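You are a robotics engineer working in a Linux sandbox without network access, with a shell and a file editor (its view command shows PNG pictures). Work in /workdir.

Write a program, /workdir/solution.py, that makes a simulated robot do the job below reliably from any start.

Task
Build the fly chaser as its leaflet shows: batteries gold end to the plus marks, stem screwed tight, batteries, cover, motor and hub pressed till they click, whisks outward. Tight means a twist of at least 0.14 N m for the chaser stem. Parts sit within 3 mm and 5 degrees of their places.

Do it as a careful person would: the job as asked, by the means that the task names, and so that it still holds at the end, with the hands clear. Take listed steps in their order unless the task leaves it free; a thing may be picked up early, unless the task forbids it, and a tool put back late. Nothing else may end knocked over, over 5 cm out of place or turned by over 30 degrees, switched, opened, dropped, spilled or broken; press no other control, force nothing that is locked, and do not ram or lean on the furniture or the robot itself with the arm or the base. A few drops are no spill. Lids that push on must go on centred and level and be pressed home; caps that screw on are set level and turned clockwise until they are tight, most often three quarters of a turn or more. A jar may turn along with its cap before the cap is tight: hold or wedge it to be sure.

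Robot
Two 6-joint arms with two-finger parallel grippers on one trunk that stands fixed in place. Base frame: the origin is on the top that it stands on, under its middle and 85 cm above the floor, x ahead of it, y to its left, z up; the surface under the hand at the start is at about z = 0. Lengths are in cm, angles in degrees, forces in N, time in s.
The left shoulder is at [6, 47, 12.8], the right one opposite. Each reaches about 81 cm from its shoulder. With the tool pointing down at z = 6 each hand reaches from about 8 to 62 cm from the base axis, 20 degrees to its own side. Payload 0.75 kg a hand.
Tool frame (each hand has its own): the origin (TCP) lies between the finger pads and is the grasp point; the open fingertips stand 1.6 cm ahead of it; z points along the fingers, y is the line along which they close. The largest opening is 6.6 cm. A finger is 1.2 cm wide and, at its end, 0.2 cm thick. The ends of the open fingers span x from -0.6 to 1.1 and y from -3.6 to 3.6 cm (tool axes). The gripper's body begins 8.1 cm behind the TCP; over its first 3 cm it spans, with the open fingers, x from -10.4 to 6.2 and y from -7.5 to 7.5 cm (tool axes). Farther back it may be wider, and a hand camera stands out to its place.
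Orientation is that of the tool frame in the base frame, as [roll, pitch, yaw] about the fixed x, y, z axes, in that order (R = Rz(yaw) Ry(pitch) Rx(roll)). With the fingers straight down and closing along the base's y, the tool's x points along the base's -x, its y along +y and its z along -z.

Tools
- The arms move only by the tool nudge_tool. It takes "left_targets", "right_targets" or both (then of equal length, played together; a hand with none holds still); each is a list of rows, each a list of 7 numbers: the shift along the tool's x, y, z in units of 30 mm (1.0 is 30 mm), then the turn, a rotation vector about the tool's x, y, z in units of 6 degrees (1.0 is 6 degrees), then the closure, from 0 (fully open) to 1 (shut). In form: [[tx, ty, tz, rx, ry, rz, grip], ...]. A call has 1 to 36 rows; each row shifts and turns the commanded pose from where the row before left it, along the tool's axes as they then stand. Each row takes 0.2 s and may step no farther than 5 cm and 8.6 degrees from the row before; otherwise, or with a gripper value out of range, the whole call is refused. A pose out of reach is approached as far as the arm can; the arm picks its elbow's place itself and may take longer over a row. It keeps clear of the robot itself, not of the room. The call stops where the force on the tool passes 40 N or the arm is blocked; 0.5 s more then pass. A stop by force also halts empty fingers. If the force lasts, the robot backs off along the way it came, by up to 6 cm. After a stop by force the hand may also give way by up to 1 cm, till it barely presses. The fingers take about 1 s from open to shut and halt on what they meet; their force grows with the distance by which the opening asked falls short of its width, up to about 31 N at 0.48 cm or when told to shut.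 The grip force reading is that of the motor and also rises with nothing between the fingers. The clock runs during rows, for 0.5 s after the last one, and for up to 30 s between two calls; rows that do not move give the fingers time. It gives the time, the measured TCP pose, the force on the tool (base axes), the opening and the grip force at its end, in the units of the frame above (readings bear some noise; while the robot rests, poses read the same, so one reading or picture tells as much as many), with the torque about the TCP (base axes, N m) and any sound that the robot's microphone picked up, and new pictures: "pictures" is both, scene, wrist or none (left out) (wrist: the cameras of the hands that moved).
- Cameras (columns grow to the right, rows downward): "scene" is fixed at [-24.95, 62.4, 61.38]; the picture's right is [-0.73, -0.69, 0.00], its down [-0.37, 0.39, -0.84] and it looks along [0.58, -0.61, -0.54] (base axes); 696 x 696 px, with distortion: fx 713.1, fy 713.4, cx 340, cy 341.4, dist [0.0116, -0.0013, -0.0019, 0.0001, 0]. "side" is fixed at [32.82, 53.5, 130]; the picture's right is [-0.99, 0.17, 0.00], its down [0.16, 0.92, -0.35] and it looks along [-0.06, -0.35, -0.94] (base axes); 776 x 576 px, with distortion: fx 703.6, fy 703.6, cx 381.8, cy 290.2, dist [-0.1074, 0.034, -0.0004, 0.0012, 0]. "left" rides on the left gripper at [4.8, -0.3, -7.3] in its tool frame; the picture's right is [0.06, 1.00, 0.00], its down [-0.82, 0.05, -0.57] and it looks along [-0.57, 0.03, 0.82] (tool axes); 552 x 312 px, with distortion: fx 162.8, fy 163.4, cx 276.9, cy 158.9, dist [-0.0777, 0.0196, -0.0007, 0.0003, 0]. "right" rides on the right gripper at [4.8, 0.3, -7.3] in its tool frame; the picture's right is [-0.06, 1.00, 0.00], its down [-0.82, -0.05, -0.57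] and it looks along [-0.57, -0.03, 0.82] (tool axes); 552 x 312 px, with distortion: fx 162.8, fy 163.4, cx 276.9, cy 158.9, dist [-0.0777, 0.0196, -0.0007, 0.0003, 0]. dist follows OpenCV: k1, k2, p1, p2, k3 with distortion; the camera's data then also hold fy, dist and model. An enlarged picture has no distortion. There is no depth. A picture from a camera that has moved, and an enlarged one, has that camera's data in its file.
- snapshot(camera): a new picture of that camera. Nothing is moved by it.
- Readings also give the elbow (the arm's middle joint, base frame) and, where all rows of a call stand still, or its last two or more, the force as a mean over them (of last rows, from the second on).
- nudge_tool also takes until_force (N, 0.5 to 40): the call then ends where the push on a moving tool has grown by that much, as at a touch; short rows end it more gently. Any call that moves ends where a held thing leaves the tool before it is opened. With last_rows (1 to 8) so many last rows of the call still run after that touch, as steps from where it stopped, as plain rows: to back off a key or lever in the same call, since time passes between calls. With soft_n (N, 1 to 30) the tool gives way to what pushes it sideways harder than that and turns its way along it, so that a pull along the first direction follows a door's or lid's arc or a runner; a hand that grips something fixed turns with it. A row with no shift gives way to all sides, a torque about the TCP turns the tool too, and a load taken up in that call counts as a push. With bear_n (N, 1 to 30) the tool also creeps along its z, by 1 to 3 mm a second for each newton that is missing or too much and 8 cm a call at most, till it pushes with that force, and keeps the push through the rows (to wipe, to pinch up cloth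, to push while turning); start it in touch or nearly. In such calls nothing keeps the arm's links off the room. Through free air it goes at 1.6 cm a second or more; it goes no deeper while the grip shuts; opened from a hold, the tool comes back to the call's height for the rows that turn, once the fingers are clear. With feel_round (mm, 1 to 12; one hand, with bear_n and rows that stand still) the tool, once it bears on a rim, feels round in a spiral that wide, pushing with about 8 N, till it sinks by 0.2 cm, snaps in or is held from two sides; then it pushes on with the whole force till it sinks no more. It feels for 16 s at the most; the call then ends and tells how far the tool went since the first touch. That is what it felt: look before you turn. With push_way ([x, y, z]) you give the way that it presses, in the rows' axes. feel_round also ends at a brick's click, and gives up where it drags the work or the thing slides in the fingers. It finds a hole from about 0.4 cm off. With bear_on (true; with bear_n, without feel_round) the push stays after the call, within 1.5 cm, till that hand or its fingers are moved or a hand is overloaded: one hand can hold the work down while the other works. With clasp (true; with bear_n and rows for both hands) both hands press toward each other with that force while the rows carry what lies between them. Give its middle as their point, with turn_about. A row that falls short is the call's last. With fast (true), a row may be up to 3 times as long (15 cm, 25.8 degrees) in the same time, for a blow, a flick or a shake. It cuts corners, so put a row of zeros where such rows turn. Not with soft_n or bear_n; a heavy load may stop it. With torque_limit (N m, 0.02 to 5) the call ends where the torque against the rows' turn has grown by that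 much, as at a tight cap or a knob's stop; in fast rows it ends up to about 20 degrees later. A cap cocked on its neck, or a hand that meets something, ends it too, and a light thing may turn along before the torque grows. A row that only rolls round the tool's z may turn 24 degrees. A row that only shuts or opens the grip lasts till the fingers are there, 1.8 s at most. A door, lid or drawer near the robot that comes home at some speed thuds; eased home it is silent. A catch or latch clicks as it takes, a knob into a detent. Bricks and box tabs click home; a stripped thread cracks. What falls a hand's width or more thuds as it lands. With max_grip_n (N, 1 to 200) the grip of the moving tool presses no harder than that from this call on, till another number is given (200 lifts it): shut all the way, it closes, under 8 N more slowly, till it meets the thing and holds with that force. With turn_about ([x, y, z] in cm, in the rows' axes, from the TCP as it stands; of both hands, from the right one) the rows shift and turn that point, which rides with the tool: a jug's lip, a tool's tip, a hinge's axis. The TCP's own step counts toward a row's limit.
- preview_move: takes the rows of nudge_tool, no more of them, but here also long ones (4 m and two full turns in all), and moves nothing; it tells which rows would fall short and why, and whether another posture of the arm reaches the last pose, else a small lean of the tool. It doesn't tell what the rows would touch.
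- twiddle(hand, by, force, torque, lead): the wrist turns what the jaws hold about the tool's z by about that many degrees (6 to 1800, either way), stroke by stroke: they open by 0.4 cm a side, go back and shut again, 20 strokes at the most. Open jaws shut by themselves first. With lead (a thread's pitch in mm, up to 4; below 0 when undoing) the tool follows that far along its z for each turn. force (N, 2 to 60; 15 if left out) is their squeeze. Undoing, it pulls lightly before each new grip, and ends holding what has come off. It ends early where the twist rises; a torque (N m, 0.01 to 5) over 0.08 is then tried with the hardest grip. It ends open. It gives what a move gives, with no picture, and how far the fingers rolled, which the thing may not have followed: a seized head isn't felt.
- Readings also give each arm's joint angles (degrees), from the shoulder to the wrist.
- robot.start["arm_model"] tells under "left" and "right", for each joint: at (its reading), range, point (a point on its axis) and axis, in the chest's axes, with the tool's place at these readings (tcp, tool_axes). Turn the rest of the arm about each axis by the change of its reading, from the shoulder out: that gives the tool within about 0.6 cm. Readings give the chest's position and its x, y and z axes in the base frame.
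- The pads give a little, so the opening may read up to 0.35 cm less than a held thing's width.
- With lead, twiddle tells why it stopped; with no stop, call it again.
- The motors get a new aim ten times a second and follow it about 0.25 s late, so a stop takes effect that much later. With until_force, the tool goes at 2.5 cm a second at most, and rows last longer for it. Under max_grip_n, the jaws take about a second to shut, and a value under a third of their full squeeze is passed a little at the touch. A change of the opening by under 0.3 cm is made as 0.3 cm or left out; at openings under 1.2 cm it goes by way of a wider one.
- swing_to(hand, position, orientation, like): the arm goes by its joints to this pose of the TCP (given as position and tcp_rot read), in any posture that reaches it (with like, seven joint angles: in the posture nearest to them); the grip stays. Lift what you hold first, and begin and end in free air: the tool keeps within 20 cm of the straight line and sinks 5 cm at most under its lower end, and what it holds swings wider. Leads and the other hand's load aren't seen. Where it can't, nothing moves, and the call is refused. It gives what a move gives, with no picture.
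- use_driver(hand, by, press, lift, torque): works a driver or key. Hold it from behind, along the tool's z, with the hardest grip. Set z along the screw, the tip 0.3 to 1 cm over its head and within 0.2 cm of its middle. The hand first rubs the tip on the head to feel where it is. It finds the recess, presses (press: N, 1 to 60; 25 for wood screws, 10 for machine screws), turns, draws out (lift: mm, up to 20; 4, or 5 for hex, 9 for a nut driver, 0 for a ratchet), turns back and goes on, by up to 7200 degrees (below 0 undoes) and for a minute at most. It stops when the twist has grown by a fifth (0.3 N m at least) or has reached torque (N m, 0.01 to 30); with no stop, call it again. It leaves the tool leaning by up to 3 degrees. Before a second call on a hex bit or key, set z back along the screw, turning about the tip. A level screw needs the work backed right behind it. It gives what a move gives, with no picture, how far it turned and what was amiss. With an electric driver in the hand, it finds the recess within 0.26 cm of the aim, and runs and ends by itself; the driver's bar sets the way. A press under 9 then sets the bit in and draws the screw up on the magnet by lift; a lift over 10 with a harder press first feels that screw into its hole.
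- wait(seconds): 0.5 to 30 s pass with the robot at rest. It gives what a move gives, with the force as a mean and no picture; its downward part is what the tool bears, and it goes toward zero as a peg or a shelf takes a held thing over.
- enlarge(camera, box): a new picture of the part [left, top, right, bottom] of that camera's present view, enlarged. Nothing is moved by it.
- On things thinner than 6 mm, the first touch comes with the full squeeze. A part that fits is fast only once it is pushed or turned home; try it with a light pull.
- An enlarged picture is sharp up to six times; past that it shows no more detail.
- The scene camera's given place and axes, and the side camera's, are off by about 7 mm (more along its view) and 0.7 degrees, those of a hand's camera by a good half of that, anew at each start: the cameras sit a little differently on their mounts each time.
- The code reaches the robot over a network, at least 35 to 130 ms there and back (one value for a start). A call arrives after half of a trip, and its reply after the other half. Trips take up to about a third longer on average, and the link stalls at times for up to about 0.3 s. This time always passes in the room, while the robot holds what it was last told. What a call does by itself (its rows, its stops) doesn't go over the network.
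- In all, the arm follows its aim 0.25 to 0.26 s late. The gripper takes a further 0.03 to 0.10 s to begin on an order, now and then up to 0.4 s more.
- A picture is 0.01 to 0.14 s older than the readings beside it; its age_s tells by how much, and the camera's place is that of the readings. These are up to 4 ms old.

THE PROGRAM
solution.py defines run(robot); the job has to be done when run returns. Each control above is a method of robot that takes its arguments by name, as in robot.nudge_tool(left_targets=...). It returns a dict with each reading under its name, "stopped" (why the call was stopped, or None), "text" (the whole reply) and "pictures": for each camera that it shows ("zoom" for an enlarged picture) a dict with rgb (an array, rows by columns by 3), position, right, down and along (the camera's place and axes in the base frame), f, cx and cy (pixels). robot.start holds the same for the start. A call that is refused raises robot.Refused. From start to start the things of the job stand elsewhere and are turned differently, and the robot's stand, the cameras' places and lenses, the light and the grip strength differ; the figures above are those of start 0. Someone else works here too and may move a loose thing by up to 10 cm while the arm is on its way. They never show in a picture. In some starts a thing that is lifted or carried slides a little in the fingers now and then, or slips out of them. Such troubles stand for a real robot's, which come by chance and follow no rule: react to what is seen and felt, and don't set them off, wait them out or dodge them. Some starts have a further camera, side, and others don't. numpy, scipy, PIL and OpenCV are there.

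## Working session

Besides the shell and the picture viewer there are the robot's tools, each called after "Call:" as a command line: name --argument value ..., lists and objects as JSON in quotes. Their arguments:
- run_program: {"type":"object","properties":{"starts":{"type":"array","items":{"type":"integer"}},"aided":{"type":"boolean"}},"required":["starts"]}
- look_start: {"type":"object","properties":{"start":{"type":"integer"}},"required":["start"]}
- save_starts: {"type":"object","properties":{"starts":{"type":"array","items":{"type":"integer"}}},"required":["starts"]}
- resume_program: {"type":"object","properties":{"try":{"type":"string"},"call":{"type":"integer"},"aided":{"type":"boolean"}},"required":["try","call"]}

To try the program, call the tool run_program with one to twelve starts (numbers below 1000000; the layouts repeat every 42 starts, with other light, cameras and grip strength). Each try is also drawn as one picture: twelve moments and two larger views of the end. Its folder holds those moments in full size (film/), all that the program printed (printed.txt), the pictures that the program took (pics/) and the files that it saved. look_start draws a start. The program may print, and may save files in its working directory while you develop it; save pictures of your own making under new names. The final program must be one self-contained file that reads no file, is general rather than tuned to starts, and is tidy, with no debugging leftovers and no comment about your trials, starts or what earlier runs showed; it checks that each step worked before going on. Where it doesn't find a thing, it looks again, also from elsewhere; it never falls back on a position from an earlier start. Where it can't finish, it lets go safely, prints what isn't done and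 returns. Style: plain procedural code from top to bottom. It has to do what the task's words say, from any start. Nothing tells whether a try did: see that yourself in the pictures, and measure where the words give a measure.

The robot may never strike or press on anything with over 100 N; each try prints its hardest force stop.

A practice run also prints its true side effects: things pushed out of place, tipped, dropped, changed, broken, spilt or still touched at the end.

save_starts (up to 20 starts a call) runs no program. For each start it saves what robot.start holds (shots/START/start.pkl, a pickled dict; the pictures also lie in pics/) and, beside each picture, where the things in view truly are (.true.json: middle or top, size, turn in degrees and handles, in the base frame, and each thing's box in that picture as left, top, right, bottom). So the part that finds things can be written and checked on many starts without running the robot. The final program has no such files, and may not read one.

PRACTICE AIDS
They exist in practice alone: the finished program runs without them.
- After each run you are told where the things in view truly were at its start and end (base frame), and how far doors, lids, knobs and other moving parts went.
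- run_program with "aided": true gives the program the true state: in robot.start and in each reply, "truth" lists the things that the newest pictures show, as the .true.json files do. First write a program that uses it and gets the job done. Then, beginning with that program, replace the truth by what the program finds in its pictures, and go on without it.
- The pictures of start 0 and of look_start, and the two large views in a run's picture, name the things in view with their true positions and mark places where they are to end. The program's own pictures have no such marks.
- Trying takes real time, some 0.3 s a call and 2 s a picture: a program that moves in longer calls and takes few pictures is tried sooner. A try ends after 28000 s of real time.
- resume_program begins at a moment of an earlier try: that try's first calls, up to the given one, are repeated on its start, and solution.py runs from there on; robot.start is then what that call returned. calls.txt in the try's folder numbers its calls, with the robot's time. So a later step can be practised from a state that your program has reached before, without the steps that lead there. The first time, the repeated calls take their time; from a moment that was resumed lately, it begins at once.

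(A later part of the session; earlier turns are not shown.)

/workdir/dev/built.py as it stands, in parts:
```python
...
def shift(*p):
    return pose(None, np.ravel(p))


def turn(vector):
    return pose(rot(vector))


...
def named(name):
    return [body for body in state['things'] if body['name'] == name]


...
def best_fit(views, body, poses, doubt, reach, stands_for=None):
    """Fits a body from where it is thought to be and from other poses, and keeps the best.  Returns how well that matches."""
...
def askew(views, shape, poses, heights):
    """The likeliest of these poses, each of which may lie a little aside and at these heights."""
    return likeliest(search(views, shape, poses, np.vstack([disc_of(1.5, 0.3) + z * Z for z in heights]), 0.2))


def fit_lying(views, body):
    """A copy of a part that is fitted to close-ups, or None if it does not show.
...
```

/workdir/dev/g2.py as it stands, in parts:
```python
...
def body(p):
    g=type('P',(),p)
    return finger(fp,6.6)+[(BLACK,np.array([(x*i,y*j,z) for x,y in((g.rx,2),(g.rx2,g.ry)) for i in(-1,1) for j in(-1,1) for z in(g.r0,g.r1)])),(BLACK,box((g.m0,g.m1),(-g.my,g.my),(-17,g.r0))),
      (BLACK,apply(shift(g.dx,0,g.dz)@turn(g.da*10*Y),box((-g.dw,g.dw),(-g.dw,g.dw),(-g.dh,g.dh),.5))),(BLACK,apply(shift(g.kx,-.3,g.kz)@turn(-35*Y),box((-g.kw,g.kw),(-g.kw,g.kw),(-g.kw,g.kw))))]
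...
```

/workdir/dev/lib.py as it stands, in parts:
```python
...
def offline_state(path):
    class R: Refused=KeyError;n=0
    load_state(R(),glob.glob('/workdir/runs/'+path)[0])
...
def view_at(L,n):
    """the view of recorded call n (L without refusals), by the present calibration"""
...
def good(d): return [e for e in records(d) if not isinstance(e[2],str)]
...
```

```bash
cd /workdir; awk '$1>=432 && $1<=680' runs/068_start4799/log.txt | cut -c1-300 | grep '^[0-9]* *by\|creep' | head -40; ls runs/068_start4799/*.jpg | head -60; cat src/b_shapes.py | sed -n 1,141p
```

```text
454 creep 89:0,11/0 63:-9,6/0 55:-13,5/0 17:5,-6/0 [-0.04  0.03 -0.07]
460 creep 87:-4,3/0 68:-3,3/0 47:-1,-1/0 25:-6,5/0 20:-4,4/1 9:-4,11/2 [0.07 0.17 0.01]
468 creep 51:8,18/0 51:9,17/1 36:29,19/4 22:40,24/4 19:43,26/8 [ 0.44  0.29 -0.16]
522 creep 172:-7,4/0 158:1,3/0 159:1,1/0 158:-1,-9/1 148:0,-8/2 144:5,13/1 137:-4,-6/2 134:0,-13/3 114:13,14/2 112:7,-5/3 108:6,-11/4 91:4,-17/4 84:-8,-13/5 52:-7,2/5 45:0,2/5 31:-1,-2/5 9:0,-1/5 [0.01 0.04 0.07]
526 creep 40:0,0/0 37:-4,-12/3 23:9,-8/1 20:12,-8/6 [ 0.12 -0.08 -0.19]
550   by board 0.84 [ 0.3  -0.   -0.19  0.01 -0.   -0.03]
575 creep 161:0,1/0 162:1,1/0 164:-3,-9/0 149:-1,-5/1 141:5,-6/0 138:3,-14/2 126:0,-5/2 126:-3,-12/2 121:-3,-11/3 85:8,13/2 83:7,10/4 74:8,11/3 61:-2,4/3 60:-7,-12/5 41:-9,-22/5 [-0.01 -0.05 -0.08]
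578 creep 40:0,0/0 33:5,4/1 31:4,1/2 [ 0.04  0.01 -0.3 ]
623 creep 162:-10,-14/0 160:-9,-10/0 157:-3,5/1 157:-5,14/1 141:-5,6/3 124:-4,-4/1 118:-7,1/2 117:-3,0/3 106:-4,2/3 93:-6,2/5 76:-9,3/4 57:-10,-5/6 37:5,12/5 18:1,-5/4 [-0.   -0.02 -0.01]
627 creep 40:0,0/0 20:0,-4/0 19:-5,4/1 8:3,6/2 [ 0.13  0.06 -0.03]
639   by board 0.92 [-0.07  0.   -0.07  0.   -0.   -0.06]
653 creep 176:6,-2/0 156:5,1/1 133:5,3/0 113:9,2/0 94:8,7/0 71:10,8/0 46:-14,-7/1 20:-7,-1/0 [-0.02 -0.07  0.01]
657 creep 40:0,0/0 26:0,1/-1 21:-2,5/0 13:-2,11/1 [ 0.02  0.1  -0.09]
runs/068_start4799/fit0181_001.jpg
runs/068_start4799/fit0187_002.jpg
runs/068_start4799/fit0198_003.jpg
runs/068_start4799/fit0218_004.jpg
runs/068_start4799/fit0440_005.jpg
runs/068_start4799/fit0446_006.jpg
runs/068_start4799/fit0450_007.jpg
runs/068_start4799/fit0463_008.jpg
runs/068_start4799/fit0799_009.jpg
runs/068_start4799/fit0805_010.jpg
runs/068_start4799/fit0815_011.jpg
runs/068_start4799/fit0833_012.jpg
runs/068_start4799/fit0897_013.jpg
runs/068_start4799/fit0903_014.jpg
runs/068_start4799/fit0907_015.jpg
runs/068_start4799/fit0922_016.jpg
runs/068_start4799/fit1058_017.jpg
runs/068_start4799/fit1064_018.jpg
runs/068_start4799/fit1069_019.jpg
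runs/068_start4799/fit1084_020.jpg
runs/068_start4799/fit1353_021.jpg
runs/068_start4799/fit1358_022.jpg
runs/068_start4799/fit1368_023.jpg
runs/068_start4799/fit1380_024.jpg
runs/068_start4799/fit1464_025.jpg
runs/068_start4799/fit1471_026.jpg
runs/068_start4799/fit1479_027.jpg
runs/068_start4799/fit1489_028.jpg
runs/068_start4799/fit1585_029.jpg
runs/068_start4799/fit1591_030.jpg
runs/068_start4799/fit1595_031.jpg
runs/068_start4799/fit1619_032.jpg
runs/068_start4799/fit1634_033.jpg
runs/068_start4799/fit1645_034.jpg


# ---------------------------------------------------------------------------
# Shapes: sets of painted convex solids.  Parts are drawn as they sit in the finished chaser.
# ---------------------------------------------------------------------------

NOTHING, HIDDEN, TEAL, RED, PINK, BLUE, GOLD, BLACK, WHITE, WOOD, HOLE, STEEL, GREEN, PAINTS = range(14)
PLAIN = (TEAL, RED, PINK, BLUE, BLACK, GREEN)
BOTH = (-1, 1)


def box(x, y, z, fillet=0.0):
    """The corners of a box; a single number stands for the span from minus it to it."""
    x, y, z = ((-v, v) if np.isscalar(v) else v for v in (x, y, z))
    corners = np.array([(a, b, c) for a in x for b in y for c in z], float)
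    if not fillet:
        return corners
    signs = np.sign(corners - corners.mean(0))
    ways = unit([w for w in np.ndindex(3, 3, 3) if max(w) == 2 and sum(w) != 3])
    return (corners[:, None] + fillet * signs[:, None] * (ways - 1)).reshape(-1, 3)


def lathe(profile, at=(0, 0), n=32):
    """The corners of a round solid about z, from pairs of radius and height."""
    a = np.arange(n) * 2 * np.pi / n
    return np.array([(at[0] + r * c, at[1] + r * s, z) for r, z in profile for c, s in zip(np.cos(a), np.sin(a))])


def along_x(corners):
    return corners[:, [2, 0, 1]]


def make_shape(solids):
    points, edges, sides, planes, balls = [], [], [], [], []
    for paint, corners in solids:
        hull = ConvexHull(corners)
        face, k = np.nonzero(hull.neighbors > np.arange(len(hull.neighbors))[:, None])
        normals = hull.equations[np.c_[face, hull.neighbors[face, k]], :3]
        bent = np.sum(normals[:, 0] * normals[:, 1], 1) < 0.99999
        edges.append(hull.simplices[face[:, None], (k[:, None] + [1, 2]) % 3][bent] + sum(map(len, points)))
        sides.append(normals[bent])
        points.append(corners)
        planes.append(np.unique(hull.equations.round(5), axis=0).astype(np.float32))
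        middle = (corners.min(0) + corners.max(0)) / 2
        balls.append([*middle, norm(corners - middle).max()])
    bounds = np.array([(corners.min(0), corners.max(0)) for corners in points], np.float32)
    points, edges, sides = map(np.concatenate, (points, edges, sides))
    skin = np.linspace(*points[edges.T], 16).reshape(-1, 3)
    skin = skin[np.unique(np.floor(skin / 1.1), axis=0, return_index=True)[1]]
    return dict(solids=solids, points=points, edges=edges, sides=sides, planes=planes, skin=np.c_[skin, np.full(len(skin), 0.3)],
                sharp=np.sum(sides[:, 0] * sides[:, 1], 1) < 0.75, balls=np.array(balls), bounds=bounds,
                paint=np.array([paint for paint, _ in solids]), spin=np.zeros(3))


HOLDER_X, CELL_Y, STUD_X, DECK_Z, BOARD_Z = -3.0, 1.61, 4.68, 2.19, 0.8
SOCKET_X = 1.99


def base_solids():
    deck, stud = DECK_Z, (STUD_X, 0)
    solids = [(TEAL, box(7.3, 4.48, (0, deck), 0.26)),
              (BLACK, box((-6.3, 0.3), 2.71, (deck - 0.1, deck + 0.01))),
              (BLACK, lathe([(1.41, deck), (1.41, 2.44), (1.36, 2.49)], stud)),
              (STEEL, lathe([(0.375, 2.49), (0.375, 3.73), (0.275, 3.85)], stud, 16))]
    for j in BOTH:
        y = j * CELL_Y
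        solids += [(BLACK, box((HOLDER_X + j * 3.13, HOLDER_X + j * 3.41), 3.0, (deck, 4.2))),
                   (GOLD, box((-2.88, -0.36), (y - 0.675, y + 0.675), (deck, deck + 0.02)))]
        for k in BOTH:
            clip = (HOLDER_X + k * 1.5, HOLDER_X + k * 2.1)
            solids += [(BLACK, box((HOLDER_X + k * 1.22, HOLDER_X + k * 3.41), (j * 2.72, j * 3.0), (deck, 4.2))),
                       (BLACK, box(clip, (y - 0.8, y + 0.8), (deck, deck + 0.37))),
                       (STEEL, box((HOLDER_X + k * 2.67, HOLDER_X + k * 3.1), (y - 0.37, y + 0.37), (deck + 0.3, 3.76)))]
            solids += [(BLACK, box(clip, (y + i * 0.8, y + i * 0.95), (deck, deck + 1.2))) for i in BOTH]
    return solids


def hub_solids():
    solids = [(RED, lathe([(0.895, 0), (0.895, 1.59)])), (RED, box(2.0, 0.5, (0, 1.589))),
              (HOLE, lathe([(0.36, -0.005), (0.36, 1.595)], n=16))]
    for k in BOTH:
        solids += [(RED, box((k * 1.27, k * 2.7), 0.72, (0, 1.59))),
                   (HOLE, box((k * SOCKET_X - 0.415, k * SOCKET_X + 0.415), 0.415, (0.4, 1.595)))]
    return solids


def whisk_solids():
    rim = [(0.8, 0.51), (9.8, 1.39), (13.27, 1.23), (13.75, 1.03), (13.95, 0.55)]
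    return [(BLACK, box(0.8, 0.7, (0, 1.6), 0.12)), (BLACK, box(0.4, 0.4, (-1.21, 0.2), 0.1)),
            (PINK, np.array([(x, k * y, z) for x, y in rim for k in BOTH for z in (0.91, 1.09)]))] + [
        (STEEL, lathe([(r, 1.04), (r, 1.1)], (x, 0), 20)) for x, r in ((6.9, 0.59), (9.41, 0.79), (12.12, 0.89))]


def board_solids():
    solids = [(WOOD, box(11.45, 31, (0, BOARD_Z))), (WOOD, box((-2.2, 8.7), (18.15, 18.85), (BOARD_Z, 3.08)))]
    solids += [(WOOD, box((x - 0.68, x + 0.68), (27.37, 28.73), (BOARD_Z, 2.1))) for x in (0.03, 6.52)]
    for y in CRADLES:
        solids += [(WOOD, box((-8.35, -6.35), (y - 0.2, y + 0.2), (BOARD_Z, 1.1)))]
        solids += [(WOOD, box((-7.35 + k * 0.75, -7.35 + k * 1.0), (y - 0.2, y + 0.2), (BOARD_Z, 1.9))) for k in BOTH]
    return solids


def finger_solids(opening, paint):
    """The two fingers in the tool frame: first their wedges, then their heels."""
    wedge = np.array([(x, y, z) for x, z, ys in ((-0.1, 1.55, (0, 0.08)), (0.93, 1.47, (0, 0.08)),
                                                 (-1.78, -3, (0.46, 1.97)), (1.83, -3, (0.46, 1.97))) for y in ys])
    heel = np.array([(x, y, z) for x, z, out in ((-1.78, -3, 2.0), (1.9, -2.9, 2.3), (2.55, -3.9, 2.6), (2.75, -5, 2.8),
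                                                 (1.9, -8, 3.4), (-1.6, -8, 3.2), (-2.7, -5, 2.8)) for y in (0.46, out)])
    return [(tint, (corners + [0, opening / 2, 0]) * [1, k, 1]) for tint, corners in ((paint, wedge), (HIDDEN, heel)) for k in BOTH]


CRADLES = (14.3, 17.9, 23.3, 26.9)
SHAPES = {name: make_shape(solids) for name, solids in dict(
    base=base_solids(),
    battery=[(BLUE, along_x(lathe([(0.64, -2.5), (0.72, -2.42), (0.72, 0.66)], n=24))),
             (GOLD, along_x(lathe([(0.72, 0.66), (0.72, 2.28), (0.64, 2.36)], n=24))),
             (GOLD, along_x(lathe([(0.27, 2.36), (0.27, 2.5)], n=12)))],
    cover=[(WHITE, box(3.75, 3.37, (0, 2.31))), (WHITE, box(2.01, 0.66, (2.0, 3.86), 0.15))],
    stem=[(STEEL, lathe([(1.09, 0), (1.09, 12)])), (HOLE, lathe([(0.44, -0.005), (0.44, 1)], n=16)),
          (STEEL, lathe([(0.595, 12), (0.595, 13.15), (0.54, 13.31), (0.4, 13.4)], n=20))],
    motor=[(TEAL, lathe([(1.63, 0), (1.7, 0.07), (1.7, 2.98)])), (WHITE, lathe([(1.705, 2.98), (1.705, 3.6)])),
           (TEAL, lathe([(1.7, 3.6), (1.7, 4.13), (1.46, 4.48)])), (HOLE, lathe([(0.64, -0.005), (0.64, 1)], n=20)),
           (STEEL, lathe([(0.25, 4.48), (0.25, 5.53), (0.15, 5.68)], n=12))],
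    hub=hub_solids(),
    whisk=whisk_solids(),
    board=board_solids(),
    leaflet=[(WHITE, np.array([(x + d, y, z) for x, z in ((-9.6, 0.75), (4.7, 26.5)) for y in (-21, 21) for d in (0, 0.15)]))],
    scale=[(GREEN, box((-6.9, 8.6), 8.25, (0, 17), 1.0)), (STEEL, box((-8.9, 10.0), 9.9, (19.9, 20.3))),
           (WHITE, along_x(lathe([(7.6, -8.3), (7.6, -6.8)], (0, 8.5))))],
    printer=[(BLACK, box((-9.4, 5.7), 5.9, (0, 7.7), 0.3)), (BLACK, box((-15.7, -9.4), 3.95, (0, 3.05), 0.3)),
             (BLACK, box((-3.75, 5.7), 5.9, (7.7, 10.6), 0.6)), (WHITE, lathe([(1, 7.7), (1, 7.95)], (-7.3, -2.5), 12))],
    table=[(HIDDEN, box(150, 150, (-5, 0)))],
    trunk=[(HIDDEN, lathe([(5.6, 0), (5.6, 8)], n=12)),
           (HIDDEN, np.r_[lathe([(3, 8)], n=8), lathe([(3, 60)], (-18, 0), 8)])] + [
        (HIDDEN, lathe(profile, (6, 47 * k), 12)) for k in BOTH for profile in ([(11, 0), (11, 1)], [(7, 0), (7, 8), (5, 16)])],
).items()}
SHAPES['battery']['spin'], SHAPES['stem']['spin'], SHAPES['motor']['spin'] = X, Z, Z


def make_body(name, T, **more):
    return dict(name=name, shape=SHAPES[name], T=T, **more)
```

```bash
cd /workdir; grep -c 'by base' runs/06[6-8]*/log.txt; grep 'by base' runs/06[78]*/log.txt | awk '{print $4}' | sort -n | awk '{a[NR]=$1} END{print a[1],a[int(NR*.1)],a[int(NR/2)],a[NR],NR}'; grep 'by \|lying' runs/068_start4799/log.txt | head -40; cat src/c_fit.py
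```

```text
runs/067_start4282/log.txt:6
runs/067_start4305/log.txt:3
runs/067_start4326/log.txt:3
runs/067_start4370/log.txt:5
runs/067_start4415/log.txt:3
runs/067_start4461/log.txt:3
runs/067_start4504/log.txt:3
runs/067_start4548/log.txt:4
runs/068_start4662/log.txt:2
runs/068_start4707/log.txt:4
runs/068_start4752/log.txt:5
runs/068_start4799/log.txt:3
runs/068_start4843/log.txt:4
runs/068_start4887/log.txt:4
0.47 0.54 0.67 0.9 52
156 lying 0.84
156   by board 0.72 [-0.2  -0.27  0.16 -0.   -0.01 -0.04]
239 lying 0.59
239   by base 0.56 [-0.    0.08 -0.06  0.14  0.45  0.1 ]
247 lying 0.88
247   by board 0.78 [-0.02  0.02  0.01 -0.   -0.    0.02]
328 lying 0.83
328   by board 0.63 [ 0.07 -0.09 -0.1   0.01 -0.01  0.04]
407 lying 0.89
407   by board 0.88 [ 0.23 -0.    0.15 -0.03  0.   -0.  ]
495 lying 0.6
550 lying 0.58
550   by board 0.84 [ 0.3  -0.   -0.19  0.01 -0.   -0.03]
603 lying 0.6
639 lying 0.54
639   by board 0.92 [-0.07  0.   -0.07  0.   -0.   -0.06]
672 lying 0.58
679 lying 0.57
728 lying 0.64
728   by base 0.64 [ 0.27  0.6   0.01 -0.06 -0.01 -0.74]
770 lying 0.71
861 lying 0.6
861   by board 0.83 [ 0.07 -0.    0.23  0.01  0.01 -0.04]
870 lying 0.55
870   by board 0.87 [-0.16  0.87 -0.29 -0.    0.02 -0.06]
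937 lying 0.54
937   by board 0.89 [ 0.09 -0.74  0.13 -0.06  0.03 -0.02]
937   by base 0.79 [ 0.   -0.14  0.04 -0.98 -2.09 -0.11]
1001 nudge_tool {'stopped': 'stopped in row 31 (left hand): the torque grew by the amount asked; the commanded pose is '}
1022 lying 0.51
1022   by board 0.77 [-0.    0.47  0.04 -0.03 -0.01 -0.08]
1031 lying 0.74
1031   by board 0.88 [-0.13  0.22 -0.09  0.01 -0.    0.01]
1104 lying 0.71
1104   by stem 0.56 [-0.11 -0.07  0.17  0.03 -0.35  0.  ]
1142 lying 0.66
1142   by stem 0.52 [ 0.02 -0.09 -0.38 -0.09 -0.5  -0.01]
1151 lying 0.81
1151   by board 0.96 [-0.16  0.04 -0.03 -0.01  0.02  0.03]
1325 lying 0.71


# ---------------------------------------------------------------------------
# Fitting the shapes to the edges in pictures
# ---------------------------------------------------------------------------

def project(view, points):
    """Pixels and depths of world points in a view."""
    c = apply(inv(view['T']), points)
    depth = c[..., 2]
    return c[..., :2] / np.maximum(depth, 0.3)[..., None] * view['f'] + view['c'], depth


def rays(view, pixels):
    """World directions through pixels, scaled to a depth of 1."""
    d = (np.asarray(pixels, float) - view['c']) / view['f']
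    return np.concatenate([d, np.ones_like(d[..., :1])], -1) @ view['T'][:3, :3].T


def in_picture(view, pixels, margin=0):
    height, width = view['rgb'].shape[:2]
    return ((pixels > margin) & (pixels < [width - 1 - margin, height - 1 - margin])).all(-1)


def likeness(rgb, paint):
    """How well colours suit a paint, from 0 to 1."""
    r, g, b = np.moveaxis(rgb.astype(np.float32), -1, 0)
    top = np.maximum(np.maximum(r, g), b)
    scale = top + 12
    vivid = (top - np.minimum(np.minimum(r, g), b)) / scale
    if paint == TEAL:
        return ramp((np.minimum(g, b) - r) / scale, 0.08, 0.24) * ramp(abs(g - b) / scale, 0.36, 0.22) * ramp(top, 18, 40)
    if paint == RED:
        return ramp((r - g - 1.5 * np.maximum(g - b, 0)) / scale, 0.12, 0.34) * ramp((b - g) / scale, 0.17, 0.08)
    if paint == PINK:
        return ramp((r - g) / scale, 0.1, 0.26) * ramp((b - g) / scale, 0.02, 0.11) * ramp(top, 25, 55)
    if paint == BLUE:
        return ramp((b - np.maximum(r, g)) / scale, 0.1, 0.3)
    if paint == GOLD:
        return ramp((g - b) / scale, 0.2, 0.42) * ramp((r - g) / scale, -0.05, 0.05) * ramp(top, 25, 60)
    if paint == BLACK:
        return ramp(top, 125, 65) * ramp(vivid * scale, 55, 25)
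    if paint == WHITE:
        return ramp(top, 45, 120) * ramp(vivid, 0.42, 0.22)
    if paint == WOOD:
        return ramp((r - b) / scale, 0.1, 0.24) * ramp((g - b) / scale, 0.04, 0.12) * ramp((r - g) / scale, 0.0, 0.07)
    if paint == GREEN:
        return ramp((g - np.maximum(r, b)) / scale, 0.1, 0.25)
    if paint == HOLE:
        return ramp(top, 190, 110)
    return np.full(top.shape, 0.6, np.float32)


def cast(shape, T, origin, directions):
    """Where rays first meet a shape: their depths and the solids that they meet."""
    origin = apply(inv(T), origin)
    directions = (directions @ T[:3, :3]).astype(np.float32)
    depth = np.full(len(directions), np.inf)
    solid = np.full(len(directions), -1)
    facing = np.zeros((len(directions), 3))
    to_balls = shape['balls'][:, :3] - origin
    along = unit(directions) @ to_balls.T
    near = norm(to_balls) ** 2 - along ** 2 < shape['balls'][:, 3] ** 2
    for k in np.flatnonzero(near.any(0)):
        rows, planes = np.flatnonzero(near[:, k]), shape['planes'][k]
        slope = directions[rows] @ planes[:, :3].T + np.float32(1e-9)
        t = (-planes[:, 3] - planes[:, :3] @ origin).astype(np.float32) / slope
        enter = np.where(slope < 0, t, -np.inf)
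        face = enter.argmax(1)
        enter = enter[np.arange(len(rows)), face]
        hit = (enter < np.where(slope > 0, t, np.inf).min(1)) & (enter > 0) & (enter < depth[rows])
        depth[rows[hit]], solid[rows[hit]], facing[rows[hit]] = enter[hit], k, planes[face[hit], :3]
    return depth, solid, facing @ T[:3, :3].T


def cast_all(bodies, origin, directions):
    """Depth, paint and surface normal of what rays meet first among the bodies."""
    depth = np.full(len(directions), np.inf)
    paint = np.full(len(directions), NOTHING)
    facing = np.zeros((len(directions), 3))
    for body in bodies:
        d, solid, n = cast(body['shape'], body['T'], origin, directions)
        hit = d < depth
        depth[hit], paint[hit], facing[hit] = d[hit], body['shape']['paint'][solid[hit]], n[hit]
    return depth, paint, facing


def outline(view, body, bodies, count):
    """Points on a body's visible edges, with the paints on both sides of them."""
    shape, T, eye = body['shape'], body['T'], view['T'][:3, 3]
    ends = shape['points'][shape['edges']]
    front = np.einsum('ijk,ik->ij', shape['sides'], apply(inv(T), eye) - ends[:, 0]) > 0
    edge = np.flatnonzero((front[:, 0] != front[:, 1]) | (front.all(1) & shape['sharp']))
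    depth = project(view, apply(T, ends[edge]))[1]
    too_near = np.clip((2 - depth) / np.maximum(depth[:, ::-1] - depth, 0.001), 0, 1)
    ends[edge] += too_near[..., None] * (ends[edge, ::-1] - ends[edge])
    px, depth = project(view, apply(T, ends[edge]))
    size = np.array(view['rgb'].shape[1::-1])
    length = norm(np.diff(np.clip(px, 0, size), axis=1)[:, 0]).clip(0, 1e4) * (depth.min(1) > 1)
    full = norm(px[:, 1] - px[:, 0]).clip(0, 4000) * (length > 0)
    spacing = max(length.sum() / count, 2.5)
    marks = np.arange(spacing / 2, full.sum(), spacing)
    which = np.searchsorted(np.cumsum(full), marks)
    part = (np.cumsum(full)[which] - marks) / full[which]
    edge, across = edge[which], unit(px[which, 1] - px[which, 0]) @ [[0, 1], [-1, 0]]
    local = ends[edge, 0] + part[:, None] * (ends[edge, 1] - ends[edge, 0])
    px, depth = project(view, apply(T, local))
    keep = in_picture(view, px, 4)
    across, local, px, depth = (a[keep] for a in (across, local, px, depth))
    looks = rays(view, np.concatenate([px, px - 2 * across, px + 2 * across]))
    d, paint, facing = (np.split(a, 3) for a in cast_all(bodies, eye, looks))
    same = paint[1] == paint[2]
    with np.errstate(invalid='ignore'):
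        crease = (np.sum(facing[1] * facing[2], 1) < 0.6) | (abs(d[1] - d[2]) > 0.8)
    keep = (d[0] > depth - 0.04) & (~same | (crease & (paint[1] != NOTHING) & (paint[1] != BLACK)))
    keep &= (paint[1] != HIDDEN) & (paint[2] != HIDDEN)
    return dict(local=local[keep], px=px[keep], across=across[keep], paints=np.column_stack(paint[1:])[keep],
                crease=same[keep], spacing=spacing)


def edge_scores(view, line, reach):
    """Adds to an outline where, and how clearly, fitting edges lie across it."""
    steps = np.arange(-reach - 4, reach + 5)
    grid = line['px'][:, None] + steps[None, :, None] * line['across'][:, None]
    along = (line['across'] @ [[0, 1], [-1, 0]])[:, None]
    colour = sum(cv2.remap(view['rgb'], (grid + k * along).astype(np.float32), None, cv2.INTER_LINEAR,
                           borderMode=cv2.BORDER_REPLICATE) for k in (-1, 0, 1)) / 3
    change = norm(colour[:, 2:] - colour[:, :-2])
    before, here, after = change[:, 2:-4], change[:, 3:-3], change[:, 4:-2]
    sides = (colour[:, 1:-7] + colour[:, 2:-6]) / 2, (colour[:, 6:-2] + colour[:, 7:-1]) / 2
    score = (here > before) * (here >= after) * here ** 2 / (here ** 2 + (6 + 0.05 * norm(colour[:, 4:-4])) ** 2)
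    for k in (0, 1):
        own, other = line['paints'][:, k], line['paints'][:, 1 - k]
        for paint in np.unique(own[own != NOTHING]):
            rows = own == paint
            score[rows] *= 0.03 + 0.97 * likeness(sides[k][rows], paint)
            rows &= (other != paint) & (other != HOLE)
            score[rows] *= 1 - (0.85 if paint in PLAIN else 0.3) * likeness(sides[1 - k][rows], paint)
    score[line['crease']] *= 0.5
    line['score'] = score
    line['offset'] = steps[4:-4] + np.clip(0.5 * (after - before) / (2 * here - before - after + 1e-6), -0.5, 0.5)


def pull(view, body, line, blur):
    """How far each outline point is from the picture's edge, and how sure that is."""
    world = apply(body['T'], line['local'])
    px, depth = project(view, world)
    off = line['offset'] - np.sum((px - line['px']) * line['across'], 1)[:, None]
    weight = line['score'] * np.exp(-0.5 * (off / blur) ** 2)
    weight *= weight / (weight.max(1, keepdims=True) + 1e-9)
    total = weight.sum(1)
    slope = np.column_stack([line['across'] * view['f'], -np.sum(line['across'] * (px - view['c']), 1)])
    slope = slope / np.maximum(depth, 1)[:, None] @ view['T'][:3, :3].T
    return (weight * off).sum(1) / (total + 1e-9), total / (total + 0.25), slope, world


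def spread(shift_cm, turn_deg, R=np.eye(3)):
    """The information matrix of a pose that is known to so many cm and degrees along the axes of R."""
    both = np.kron(np.eye(2), R)
    return both @ np.diag(np.r_[np.ones(3) * shift_cm, np.ones(3) * turn_deg] ** -2.0) @ both.T


def fit(views, bodies, reach=12, rigs=(), count=260):
    """Moves the bodies that have an 'info', and the rigs that carry the views, till edges and shapes agree.

    Bodies with 'used' take part, the others only hide things.  Each used body gets a 'match' from 0 to 1, and as
    'proof' the length of its outline that shows better than by chance.  A round body is kept from spinning."""
    used = [b for b in bodies if b.get('used', 'info' in b)]
    free = [b for b in bodies if 'info' in b] + list(rigs)
    slot = {id(node): slice(6 * k, 6 * k + 6) for k, node in enumerate(free)}
    priors = [node.get('prior', node['T']) for node in free]
    mounts = [inv(v['rig']['T']) @ v['T'] if id(v.get('rig')) in slot else None for v in views]
    lines, H = [], np.zeros((6 * len(free),) * 2)
    for width in [w for w in (reach, reach // 2) if w > 7] + [6, 4]:
        lines = [(v, b, outline(v, b, bodies + v.get('hiders', []), count)) for v in views for b in used]
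        lines = [entry for entry in lines if len(entry[2]['px']) > 3]
        for view, body, line in lines:
            edge_scores(view, line, width)
        for blur in np.geomspace(width / 2, max(width / 6, 0.9), 5 if free else 0):
            H, push = np.zeros((6 * len(free),) * 2), np.zeros(6 * len(free))
            for view, body, line in lines:
                error, weight, slope, world = pull(view, body, line, blur)
                J = np.zeros((len(error), len(push)))
                for node, sign in ((body, 1), (view.get('rig'), -1)):
                    if id(node) in slot:
                        J[:, slot[id(node)]] = sign * np.c_[slope, np.radians(np.cross(world - node['T'][:3, 3], slope))]
                weight = weight / (0.6 * blur) ** 2 / np.sqrt(max(weight.sum() / 12, 1))
                H += J.T @ (J * weight[:, None])
                push += J.T @ (error * weight)
            for node, prior in zip(free, priors):
                spin = np.r_[0, 0, 0, node['T'][:3, :3] @ node['shape']['spin']] if 'shape' in node else np.zeros(6)
                H[slot[id(node)], slot[id(node)]] += node['info'] + 1000 * np.outer(spin, spin)
                push[slot[id(node)]] += node['info'] @ gap(node['T'], prior)
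            step = np.linalg.solve(H, push)
            for node in free:
                node['T'] = moved(node['T'], step[slot[id(node)]])
            for view, mount in zip(views, mounts):
                if mount is not None:
                    view['T'] = view['rig']['T'] @ mount
    for body in used:
        own = [(line, pull(view, body, line, 1.2)[1]) for view, shown, line in lines if shown is body]
        body['seen'] = sum(len(sure) for _, sure in own)
        body['proof'] = sum((sure - np.where(line['crease'], 0.13, 0.33)).sum() * line['spacing'] for line, sure in own)
        body['match'] = sum(sure.sum() for _, sure in own) / max(body['seen'], 1) / 0.8
    for node in free:
        node['cov'] = inv(H)[slot[id(node)], slot[id(node)]]
    return lines


def sight_map(view, bodies):
    """Which pixels are not covered by the fingers or by these bodies."""
    height, width = view['rgb'].shape[:2]
    grid = np.mgrid[2:width:5, 2:height:5].T
    depth = cast_all(bodies + view.get('hiders', []), view['T'][:3, 3], rays(view, grid.reshape(-1, 2)))[0]
    free = cv2.erode(np.isinf(depth).reshape(grid.shape[:2]).astype(np.uint8), np.ones((3, 3)))
    return np.pad(cv2.resize(free, (width - 2, height - 2), interpolation=cv2.INTER_NEAREST), 1)


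def nearness_maps(view, radius):
    """For each pixel, whether each paint, and an edge of each of 8 directions, is near."""
    if radius not in view['maps']:
        dx, dy = (cv2.Sobel(view['rgb'], cv2.CV_32F, *d, scale=0.25) for d in ((1, 0), (0, 1)))
        xx, xy, yy = (dx * dx).sum(2), (dx * dy).sum(2), (dy * dy).sum(2)
        power = np.hypot(xx - yy, 2 * xy)
        strength = power / (power + (7 + 0.05 * norm(view['rgb'])) ** 2)
        bins = np.arctan2(2 * xy, xx - yy) * 4 / np.pi
        layers = [likeness(view['rgb'], paint) for paint in range(PAINTS)]
        layers += [strength * (abs((bins - k + 4) % 8 - 4) < 0.8) for k in range(8)]
        disc = cv2.getStructuringElement(cv2.MORPH_ELLIPSE, (2 * radius + 1,) * 2)
        layers = np.array([cv2.blur(cv2.dilate((255 * layer).astype(np.uint8), disc), (radius | 1,) * 2) for layer in layers])
        layers[[NOTHING, HIDDEN, STEEL, HOLE]] = 255
        view['maps'][radius] = layers
    return view['maps'][radius]


def disc_of(radius, step, plane=(X, Y)):
    grid = np.mgrid[-radius:radius + step / 2:step, -radius:radius + step / 2:step].reshape(2, -1).T
    return grid[norm(grid) <= radius + step / 2] @ np.array(plane)


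def search(views, shape, poses, shifts, slack=0.35):
    """Tries a shape at these poses, each with all the shifts.  Returns the best score and shifted pose for each."""
    found = []
    for T in poses:
        body, total, count = dict(shape=shape, T=T), np.zeros(len(shifts)), np.full(len(shifts), 10.0)
        for view in views:
            line = outline(view, body, [body], 60)
            if len(line['px']) < 5:
                continue
            points = apply(inv(view['T']) @ T, line['local']).astype(np.float32)
            maps = nearness_maps(view, 2 ** int(np.clip(np.log2(slack * view['f'] / np.median(points[:, 2])) + 0.5, 0, 4)))
            x, y, z = points.T[:, :, None] + (shifts @ view['T'][:3, :3]).T[:, None].astype(np.float32)
            _, height, width = maps.shape
            zoom = np.float32(view['f']) / np.maximum(z, 1)
            cell = (y * zoom + np.float32(view['c'][1] + 0.5)).clip(0, height - 1).astype(np.int32) * width
            cell += (x * zoom + np.float32(view['c'][0] + 0.5)).clip(0, width - 1).astype(np.int32)
            bins = PAINTS + np.rint(np.arctan2(*line['across'].T[::-1]) * 8 / np.pi).astype(int) % 8
            edge, left, right = (maps.take(cell + (layer * height * width)[:, None]) for layer in (bins, *line['paints'].T))
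            shown = view['open'].take(cell)
            total += ((edge * shown).astype(np.float32) * left * right).sum(0) / 255 ** 3
            count += 0.25 * len(cell) + 0.75 * shown.sum(0)
        best = np.argmax(total / count)
        found.append((total[best] / count[best], shift(shifts[best]) @ T))
    return found
```

```bash
cd /workdir; cat src/g_find.py; grep -n "def slid_pose" -A14 src/*.py
```

```text
# ---------------------------------------------------------------------------
# Finding things in the pictures
# ---------------------------------------------------------------------------

UPRIGHT, UPSIDE_DOWN, ON_LEFT, ON_RIGHT, ON_END = (0, 0, 0), (180, 0, 0), (90, 0, 0), (-90, 0, 0), (0, -90, 0)
# For each part: the paint to look for and about how many square cm of it show, the step between the yaws that are
# tried, and the ways that it may lie, each with the span of yaws that look different.  The likely ways come first.
PARTS = dict(
    base=dict(paint=TEAL, area=110, step=10, likely=1, rests=[(UPRIGHT, 360)]),
    battery=dict(paint=BLUE, area=7, step=20, likely=1, rests=[(UPRIGHT, 360), (ON_END, 1), ((0, 90, 0), 1)]),
    cover=dict(paint=WHITE, area=50, step=12, likely=1, rests=[(UPRIGHT, 180), (ON_LEFT, 360), (ON_END, 360), (UPSIDE_DOWN, 180)]),
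    stem=dict(paint=None, step=7.5, likely=1, rests=[(UPRIGHT, 1), (ON_LEFT, 360)]),
    motor=dict(paint=TEAL, area=18, step=20, likely=1, rests=[(ON_LEFT, 360), (UPRIGHT, 1)]),
    hub=dict(paint=RED, area=12, step=15, likely=3, rests=[(UPRIGHT, 180), (ON_LEFT, 360), (UPSIDE_DOWN, 180), (ON_END, 360)]),
    whisk=dict(paint=PINK, area=30, step=8, likely=4, rests=[((0, 5, 0), 360), (ON_LEFT, 360), (ON_RIGHT, 360), (UPSIDE_DOWN, 360)]))
CELL = 0.5
GROUND = np.moveaxis(np.mgrid[7:58:CELL, -42:60:CELL, 1.8:2], 0, -1)[:, :, 0]


def named(name):
    return [body for body in state['things'] if body['name'] == name]


def middle_of(body):
    corners = body['shape']['points']
    return apply(body['T'], (corners.min(0) + corners.max(0)) / 2)


def lies_over(name, points, margin=0.0):
    return np.any([(abs(apply(inv(body['T']), points)[..., :2]) < body['shape']['bounds'][0, 1, :2] - margin).all(-1)
                   for body in named(name)], 0)


def resting(name, rest, yaw, point):
    """The pose of a part that lies at a point."""
    body = make_body(name, turn(yaw * Z) @ turn(rest))
    level = BOARD_Z * lies_over('board', point) + DECK_Z * lies_over('base', point, 0.5) * (name != 'base')
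    return shift(*(point - middle_of(body))[:2], level - corners_of(body)[:, 2].min()) @ body['T']


def at_pixels(image, view, points):
    """What an image of the view's size holds where these points show, and 0 outside."""
    px, depth = project(view, points)
    inside = in_picture(view, px) & (depth > 1)
    px = np.where(inside[..., None], px, 0).round().astype(int)
    return image[px[..., 1], px[..., 0]] * inside


def solid_things(*left_out):
    return [body for body in things_but(*left_out) if body['name'] not in ('table', 'board', 'zone', 'unknown')]


def surroundings(*left_out):
    """The shapes and poses of the things that may hide others."""
    return [dict(shape=body['shape'], T=body['T']) for body in things_but(*left_out) if body['name'] not in ('table', 'zone', 'unknown', 'trunk')]


def unexplained(views, *left_out):
    """Copies of views in which the known things are covered up."""
    return [dict(view, open=sight_map(view, solid_things(*left_out))) for view in views]


def paint_map(views, paint):
    """How much of a paint shows at each place of the table."""
    total, weight = np.zeros(GROUND.shape[:2]), np.full(GROUND.shape[:2], 0.05)
    for view in views:
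        sight = at_pixels(view['open'], view, GROUND) * unit(view['T'][:3, 3] - GROUND)[..., 2] ** 3
        total += sight * at_pixels(nearness_maps(view, 4)[paint], view, GROUND) / 255
        weight += sight
    return total / weight


def patches(views, paint, area):
    """The middles of the patches of a paint, first those whose area is nearest to this; white stands out only on the board."""
    amount, cells, middles = paint_map(views, paint) * ((paint != WHITE) | lies_over('board', GROUND, 1.5)), [], []
    for level in (0.35, 0.6, 0.8):
        count, labels = cv2.connectedComponents(cv2.morphologyEx((amount > level).astype(np.uint8), cv2.MORPH_CLOSE, np.ones((3, 3))))
        cells += [GROUND[labels == k] for k in range(1, count)]
    for c in sorted((c for c in cells if len(c) * CELL ** 2 > area / 12), key=lambda c: abs(np.log(len(c) * CELL ** 2 / area))):
        middle = (c.min(0) + c.max(0)) / 2
        middles += [middle] * all(norm(middle - other) > 1.5 for other in middles)
    return middles[:8]


def best_views(views, points, count):
    """The views that show these points best, from different sides."""
    toward = np.array([view['T'][:3, 3] for view in views]) - np.mean(points, 0)
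    worth = np.array([at_pixels(view['open'], view, points).mean() ** 2 * min(view['f'] / far, 14)
                      for view, far in zip(views, norm(toward))]) * unit(toward)[:, 2]
    chosen = []
    while len(chosen) < count and worth.max() > 0.2:
        chosen.append(views[worth.argmax()])
        worth *= (0.3 + 0.7 * ramp(angle(toward, toward[worth.argmax()]), 0, 30)) * (worth < worth.max())
    return chosen


def guesses(views, name, point, radius, rests):
    """The best scores and poses of a part near a point: for each way of lying, two that point differently."""
    part, found = PARTS[name], []
    near = best_views(views, point + disc_of(radius, radius / 2), 2 if part['paint'] in PLAIN else 4)
    for rest, span in rests:
        poses = [resting(name, rest, yaw, point) for yaw in np.arange(0, span, part['step'])]
        tried = sorted(search(near, SHAPES[name], poses, disc_of(radius, 0.45)), key=lambda guess: -guess[0])
        found += tried[:1] + [guess for guess in tried if norm(gap(guess[1], tried[0][1])[3:]) > 70][:1]
    return found


def refine(views, body, reach, doubt=(0.8, 10, np.eye(3)), stands_for=None):
    """Fits a body to views, among the other things; returns how well it matches."""
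    trial = dict(shape=body['shape'], T=body['T'], info=spread(*doubt))
    lines = fit(views, [trial] + surroundings(body, stands_for), reach, count=160)
    if DRAW[0] and reach != 10 or DRAW[0] > 1: dump(views, lines)  # debug
    body.update({key: trial[key] for key in ('T', 'match', 'seen', 'proof', 'cov')})
    return body['match'] if body['seen'] > 25 else 0.0


def skin_of(body):
    return apply(body['T'], body['shape']['skin'][:, :3])


def sunk(body):
    """How deep a body reaches into the board or the table."""
    corners = corners_of(body)
    return (BOARD_Z * lies_over('board', corners, 0.5) - corners[:, 2]).max()


def merit(body):
    """How much speaks for a fitted pose."""
    return body['proof'] - 0.6 * abs(body['proof']) * ramp(sunk(body), 0.5, 1.2)


def fitted(views, name, found, stands_for=None):
    """The best guesses that match once they are fitted, and lie on the table and not within other things."""
    found = sorted(found, key=lambda guess: -guess[0])[:6]
    bodies = [make_body(name, T) for score, T in found if score > max(0.6 * found[0][0], 0.08)]
    bodies = [body for body in bodies if refine(best_views(views, skin_of(body), 4), body, 10, stands_for=stands_for) > 0.38]
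    return [body for body in bodies if corners_of(body)[:, 2].min() < 5.5 and sunk(body) < 1.3
            and clearance(carried(body['T'], body['shape']['skin']), solid_things(stands_for)).min() > -1.2
            and clearance(np.r_[middle_of(body), 0], named('zone')) > 0]


def find_near(views, name, point, radius, rests, stands_for=None):
    """The pose of a part near a point that most of the views' edges speak for."""
    bodies = fitted(views, name, guesses(views, name, point, radius, rests), stands_for)
    return max(bodies, key=lambda body: merit(body) * (1 + 0.1 * body['T'][2, 2]), default=None)


def candidates(views, name, any_way=False):
    """Yields the places on the table where a part may lie, the likeliest first."""
    part = PARTS[name]
    views = unexplained(views, *(named('base') if part['paint'] != TEAL else []))
    rests, weak = part['rests'][:None if any_way else part['likely']], []
    for point in patches(views, part['paint'], part['area']) if part['paint'] else ():
        body = find_near(views, name, point, 4, rests)
        if body is not None and body['match'] > 0.55:
            yield body
        elif body is not None:
            weak.append(body)
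    places = GROUND[8::18, 8::18].reshape(-1, 3)
    if part['paint'] in PLAIN:
        painted = GROUND[paint_map(views, part['paint']) > 0.35]
        places = places[(cdist(places, painted) < 6.4).any(1) & any_way]
    weak += fitted(views, name, [guess for point in places for guess in guesses(views, name, point, 6.4, rests)])
    yield from sorted(weak, key=lambda body: -body['match'])
src/h_room.py:58:def slid_pose(views, body, radius, yaws):
src/h_room.py-59-    """The likeliest pose of a big thing that may be slid within a radius, and turned by these yaws."""
src/h_room.py-60-    poses = [moved(body['T'], np.r_[0, 0, 0, yaw * Z]) for yaw in yaws]
src/h_room.py-61-    return max(search(views, body['shape'], poses, disc_of(radius, 0.7), 0.8), key=lambda guess: guess[0])[1]
src/h_room.py-62-
src/h_room.py-63-
src/h_room.py-64-def find_furniture(views, name, point, radius, yaws):
src/h_room.py-65-    """Looks for a big thing that stands level on the table near a point."""
src/h_room.py-66-    body = make_body(name, shift(*point[:2], 0))
src/h_room.py-67-    views = best_views(views, skin_of(body), 6)
src/h_room.py-68-    body['T'] = slid_pose(views, body, radius, yaws)
src/h_room.py-69-    return body if refine(views, body, 14, ((2, 2, 0.1), (0.3, 0.3, 4))) > 0.3 else None
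src/h_room.py-70-
src/h_room.py-71-
src/h_room.py-72-def calibrate(views):
```

```bash
cd /workdir; grep -l "click was not heard" runs/*/printed.txt; for d in runs/06[0-8]*; do python3 - "$d" <<'E'
import sys,re,os
d=sys.argv[1]
if os.path.exists(d+'/log.txt'):
    L=open(d+'/log.txt').read().split('\n');out=[];tops=0;by=0;last=None
    for l in L:
        w=l.split()
        if len(w)<2:continue
        if w[1]=='top':tops+=1
        if w[1]=='lying':by=0
        if w[1]=='by' and w[2] in('base','stem','motor','hub'):by=w[3]
        if w[1]=='HOME':out.append(f"{w[2][:3]}{tops}/{by}");tops=0
    print(d[5:],*out)
E
done
```

```text
runs/068_start4799/printed.txt
060_start1 bat0/0.67 bat0/0.57 cov0/0.69 ste1/0.78 mot1/0.57 hub1/0.72 whi0/0.83 whi0/0.73
060_start14 bat0/0.7 bat0/0.75 cov0/0.78 ste1/0.78 mot1/0.5 hub1/0.71 whi0/0.77 whi0/0.8
060_start15 bat0/0.74 bat0/0.68 cov0/0.88 ste1/0.88 mot1/0.64 hub1/0.67 whi0/0.7 whi1/0.73
060_start16 bat0/0.66 bat0/0.77 cov0/0.77 ste1/0.77 mot1/0.58 hub1/0.6 whi0/0.76 whi0/0.69
060_start17 bat0/0.79 bat0/0.61 cov0/0.89 ste1/0.75 mot1/0.57 hub1/0.76 whi0/0.72 whi0/0.71
060_start18 bat0/0.68 bat0/0.68 cov0/0.78 ste1/0.62 mot1/0.55 hub1/0.6 whi0/0.68 whi0/0.68
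060_start19 bat0/0.64 bat0/0.57 cov1/0.83 ste1/0.7 mot3/0.45 hub1/0.77 whi0/0.78 whi0/0.71
060_start6 bat0/0.62 bat0/0.66 cov0/0.82 ste1/0.82 mot1/0.54 hub1/0.72 whi0/0.78 whi0/0.71
061_start20 bat0/0.56 bat0/0.63 cov0/0.7 ste1/0.76 mot1/0.56 hub1/0.7 whi0/0.83 whi0/0.65
061_start21 bat0/0.71 bat0/0.72 cov0/0.92 ste1/0.88 mot3/0.53 hub1/0.75 whi0/0.73
061_start22 bat0/0.78 bat0/0.66 cov0/0.79 ste1/0.82 mot1/0.62 hub1/0.69 whi0/0.59 whi0/0.6
061_start23 bat1/0.54 bat0/0.47
061_start25 bat0/0.64 bat0/0.67 cov0/0.79 ste1/0.79 mot1/0.51 hub1/0.72 whi0/0.71 whi0/0.71
061_start26 bat0/0.66 bat0/0.65 cov0/0.84 ste1/0.82 mot1/0.55 hub1/0.7 whi0/0.75 whi0/0.71
061_start27 bat0/0.59 bat0/0.65 cov0/0.78 ste1/0.78 mot1/0.78 hub1/0.76 whi0/0.79 whi1/0.71
061_start29 bat0/0.68 bat0/0.67 cov0/0.8 ste1/0.8 mot2/0.52 hub1/0.75 whi0/0.85 whi0/0.75
062_start14
063_start21 whi0/0.7
064_start21 whi0/0.77
065_start30 bat0/0.54 bat0/0 cov0/0.75 ste1/0.77 mot1/0.56 hub2/0.7 whi0/0.76 whi0/0.67
065_start32 bat0/0.69 bat1/0.67 cov0/0.8 ste1/0 mot1/0.45 hub1/0.71 whi1/0.57 whi0/0.71
065_start33 bat0/0.56 bat0/0.69 cov1/0 ste1/0.81 mot2/0.52 hub1/0.74 whi0/0.83 whi0/0.65
065_start34 bat0/0.67 bat0/0.65 cov0/0.92 ste1/0 mot2/0 hub1/0.76 whi0/0.83 whi0/0.74
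065_start36 bat1/0.62 bat0/0.62 cov1/0 ste1/0 mot1/0 hub1/0.78 whi0/0.79 whi0/0.73
065_start37 bat0/0.64 bat0/0.71 cov0/0.89 ste1/0 mot2/0 hub1/0.55 whi0/0.72 whi0/0.72
065_start38 bat0/0.63 bat1/0.67 cov0/0.7 ste1/0.91 mot1/0 hub1/0.67 whi0/0.81 whi0/0.73
065_start39 bat0/0.72 bat0/0.55 cov0/0.76 ste1/0 mot1/0.51 hub1/0.69 whi0/0.74 whi0/0.75
067_start4282 bat1/0.59 bat0/0.6 cov1/0.77 ste1/0.57 mot1/0 hub1/0.8 whi0/0.67 whi0/0.63
067_start4305 bat0/0.76 bat0/0.7 cov0/0.79 ste1/0 mot1/0.55 hub1/0.81 whi0/0.77 whi0/0.8
067_start4326 bat0/0.65 bat0/0.68 cov0/0.88
067_start4370 bat0/0.57 bat0/0.54 cov0/0.82 ste1/0.65 mot2/0.6 hub1/0.52 whi0/0.69 whi0/0.54
067_start4415 bat0/0.65 bat0/0.67 cov0/0.9 ste1/0 mot1/0 hub1/0.77 whi0/0.73 whi0/0.81
067_start4461 bat0/0.75 bat0/0.71 cov1/0 ste1/0 mot1/0.54 hub1/0.72 whi0/0.81 whi0/0.73
067_start4504 bat0/0.7 bat0/0.7 cov0/0.86 ste1/0 mot1/0 hub1/0.78 whi0/0.77 whi0/0.72
067_start4548 bat0/0.61 bat1/0.77 cov0/0.8 ste1/0 mot1/0.56 hub1/0.77 whi0/0.77 whi0/0.83
068_start4662 bat0/0.72 bat0/0.71 cov0/0 ste1/0 mot3/0.56 hub1/0.73 whi0/0.8 whi0/0.64
068_start4707 bat0/0.65 bat1/0.55 cov0/0.78 ste1/0 mot1/0.49 hub1/0.67 whi0/0.78 whi0/0.62
068_start4752 bat0/0.52 bat0/0.51 cov0/0.76 ste1/0 mot1/0.61 hub1/0.74 whi0/0.74 whi0/0.61
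068_start4799 bat0/0.56 bat4/0 cov2/0 ste1/0 mot1/0.52 hub1/0.74 whi0/0.73 whi0/0.81
068_start4843 bat0/0.66 bat0/0.57 cov0/0.76 ste1/0 mot1/0.45 hub1/0.79 whi0/0.69 whi0/0.8
068_start4887 bat0/0.71 bat0/0.59 cov0/0.77 ste1/0 mot1/0 hub1/0.72 whi0/0.78 whi0/0.82
```

```bash
cd /workdir; cat > dev/t2.py <<'E'
exec(open('/workdir/dev/lib.py').read())
d='068_start4799';L=good('/workdir/runs/'+d)
for ck,n in (('0486',495),('0540',550),('0593',603),('0632',639),('0665',672)):
    offline_state(d+f'/ck_{ck}*')
    ks=[k for k in range(int(ck)+1,n+1) if L[k][0]=='enlarge']
    V=[view_at(L,k) for k in ks[-2:]]
    base=named('base')[0];body=[b for b in named('battery') if not b.get('fixed')][0]
    part=fit_lying(V,body);slide=shift(*(part['T']-body['T'])[:2,3],0);body['T']=part['T']
    t=dict(base);m=best_fit(V,t,[slide@base['T']],(0.25,1),12,base);print(n,ks,'slide',slide[:2,3],'old',round(m,2),t['seen'],gap(base['T'],t['T']))
    t0=time.time();P=askew(V,base['shape'],[base['T']@turn(a*Z) for a in(-4,0,4)],(0,))
    t=dict(base);m=best_fit(V,t,P,(0.25,1),12,base);print('    new',round(m,2),t['seen'],gap(base['T'],t['T']),[gap(base['T'],p)[[0,1,5]] for p in P],round(time.time()-t0,1))
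E
python3 dev/t2.py
```

```text
0 lying 0.6
495 [492, 495] slide [ 0.24 -0.01] old 0.29 108 [-0.08 -0.03  0.15  0.71  0.77 -0.48]
    new 0.61 97 [ 0.37  0.64  0.12  0.55  0.56 -0.42] [array([0.6, 0.6, 0. ]), array([ 0.6,  0.6, -4. ]), array([0.6, 0.6, 4. ])] 0.2
0 lying 0.58
550 [547, 550] slide [-0.13 -0.04] old 0.27 108 [-0.08 -0.08 -0.01 -0.24  0.4  -0.57]
    new 0.64 99 [ 0.29  0.49  0.01  0.03  0.09 -0.51] [array([0.3, 0.6, 0. ]), array([0.3, 0.6, 4. ]), array([ 0.3,  0.6, -4. ])] 0.2
0 lying 0.6
603 [600, 603] slide [-0.   -0.01] old 0.29 112 [ 0.02  0.13 -0.01 -0.35  0.24 -0.22]
    new 0.69 106 [ 0.29  0.49 -0.01 -0.35 -0.08 -0.48] [array([0.3, 0.6, 0. ]), array([ 0.6,  0.3, -4. ]), array([0.3, 0.6, 4. ])] 0.2
0 lying 0.54
639 [636, 639] slide [0.02 0.01] old 0.26 97 [-0.11 -0.07  0.02 -0.18  0.16 -0.51]
    new 0.6 92 [ 0.28  0.5   0.   -0.23  0.12 -0.54] [array([ 0.6,  0.3, -4. ]), array([0.3, 0.6, 0. ]), array([0.3, 0.6, 4. ])] 0.2
0 lying 0.58
672 [669, 672] slide [ 0.01 -0.03] old 0.32 108 [-0.04  0.03  0.06  0.13 -0.28 -0.66]
    new 0.68 113 [ 0.28  0.51  0.05  0.18 -0.21 -0.52] [array([0.3, 0.6, 0. ]), array([ 0.3,  0.6, -4. ]), array([0.3, 0.6, 4. ])] 0.2
```

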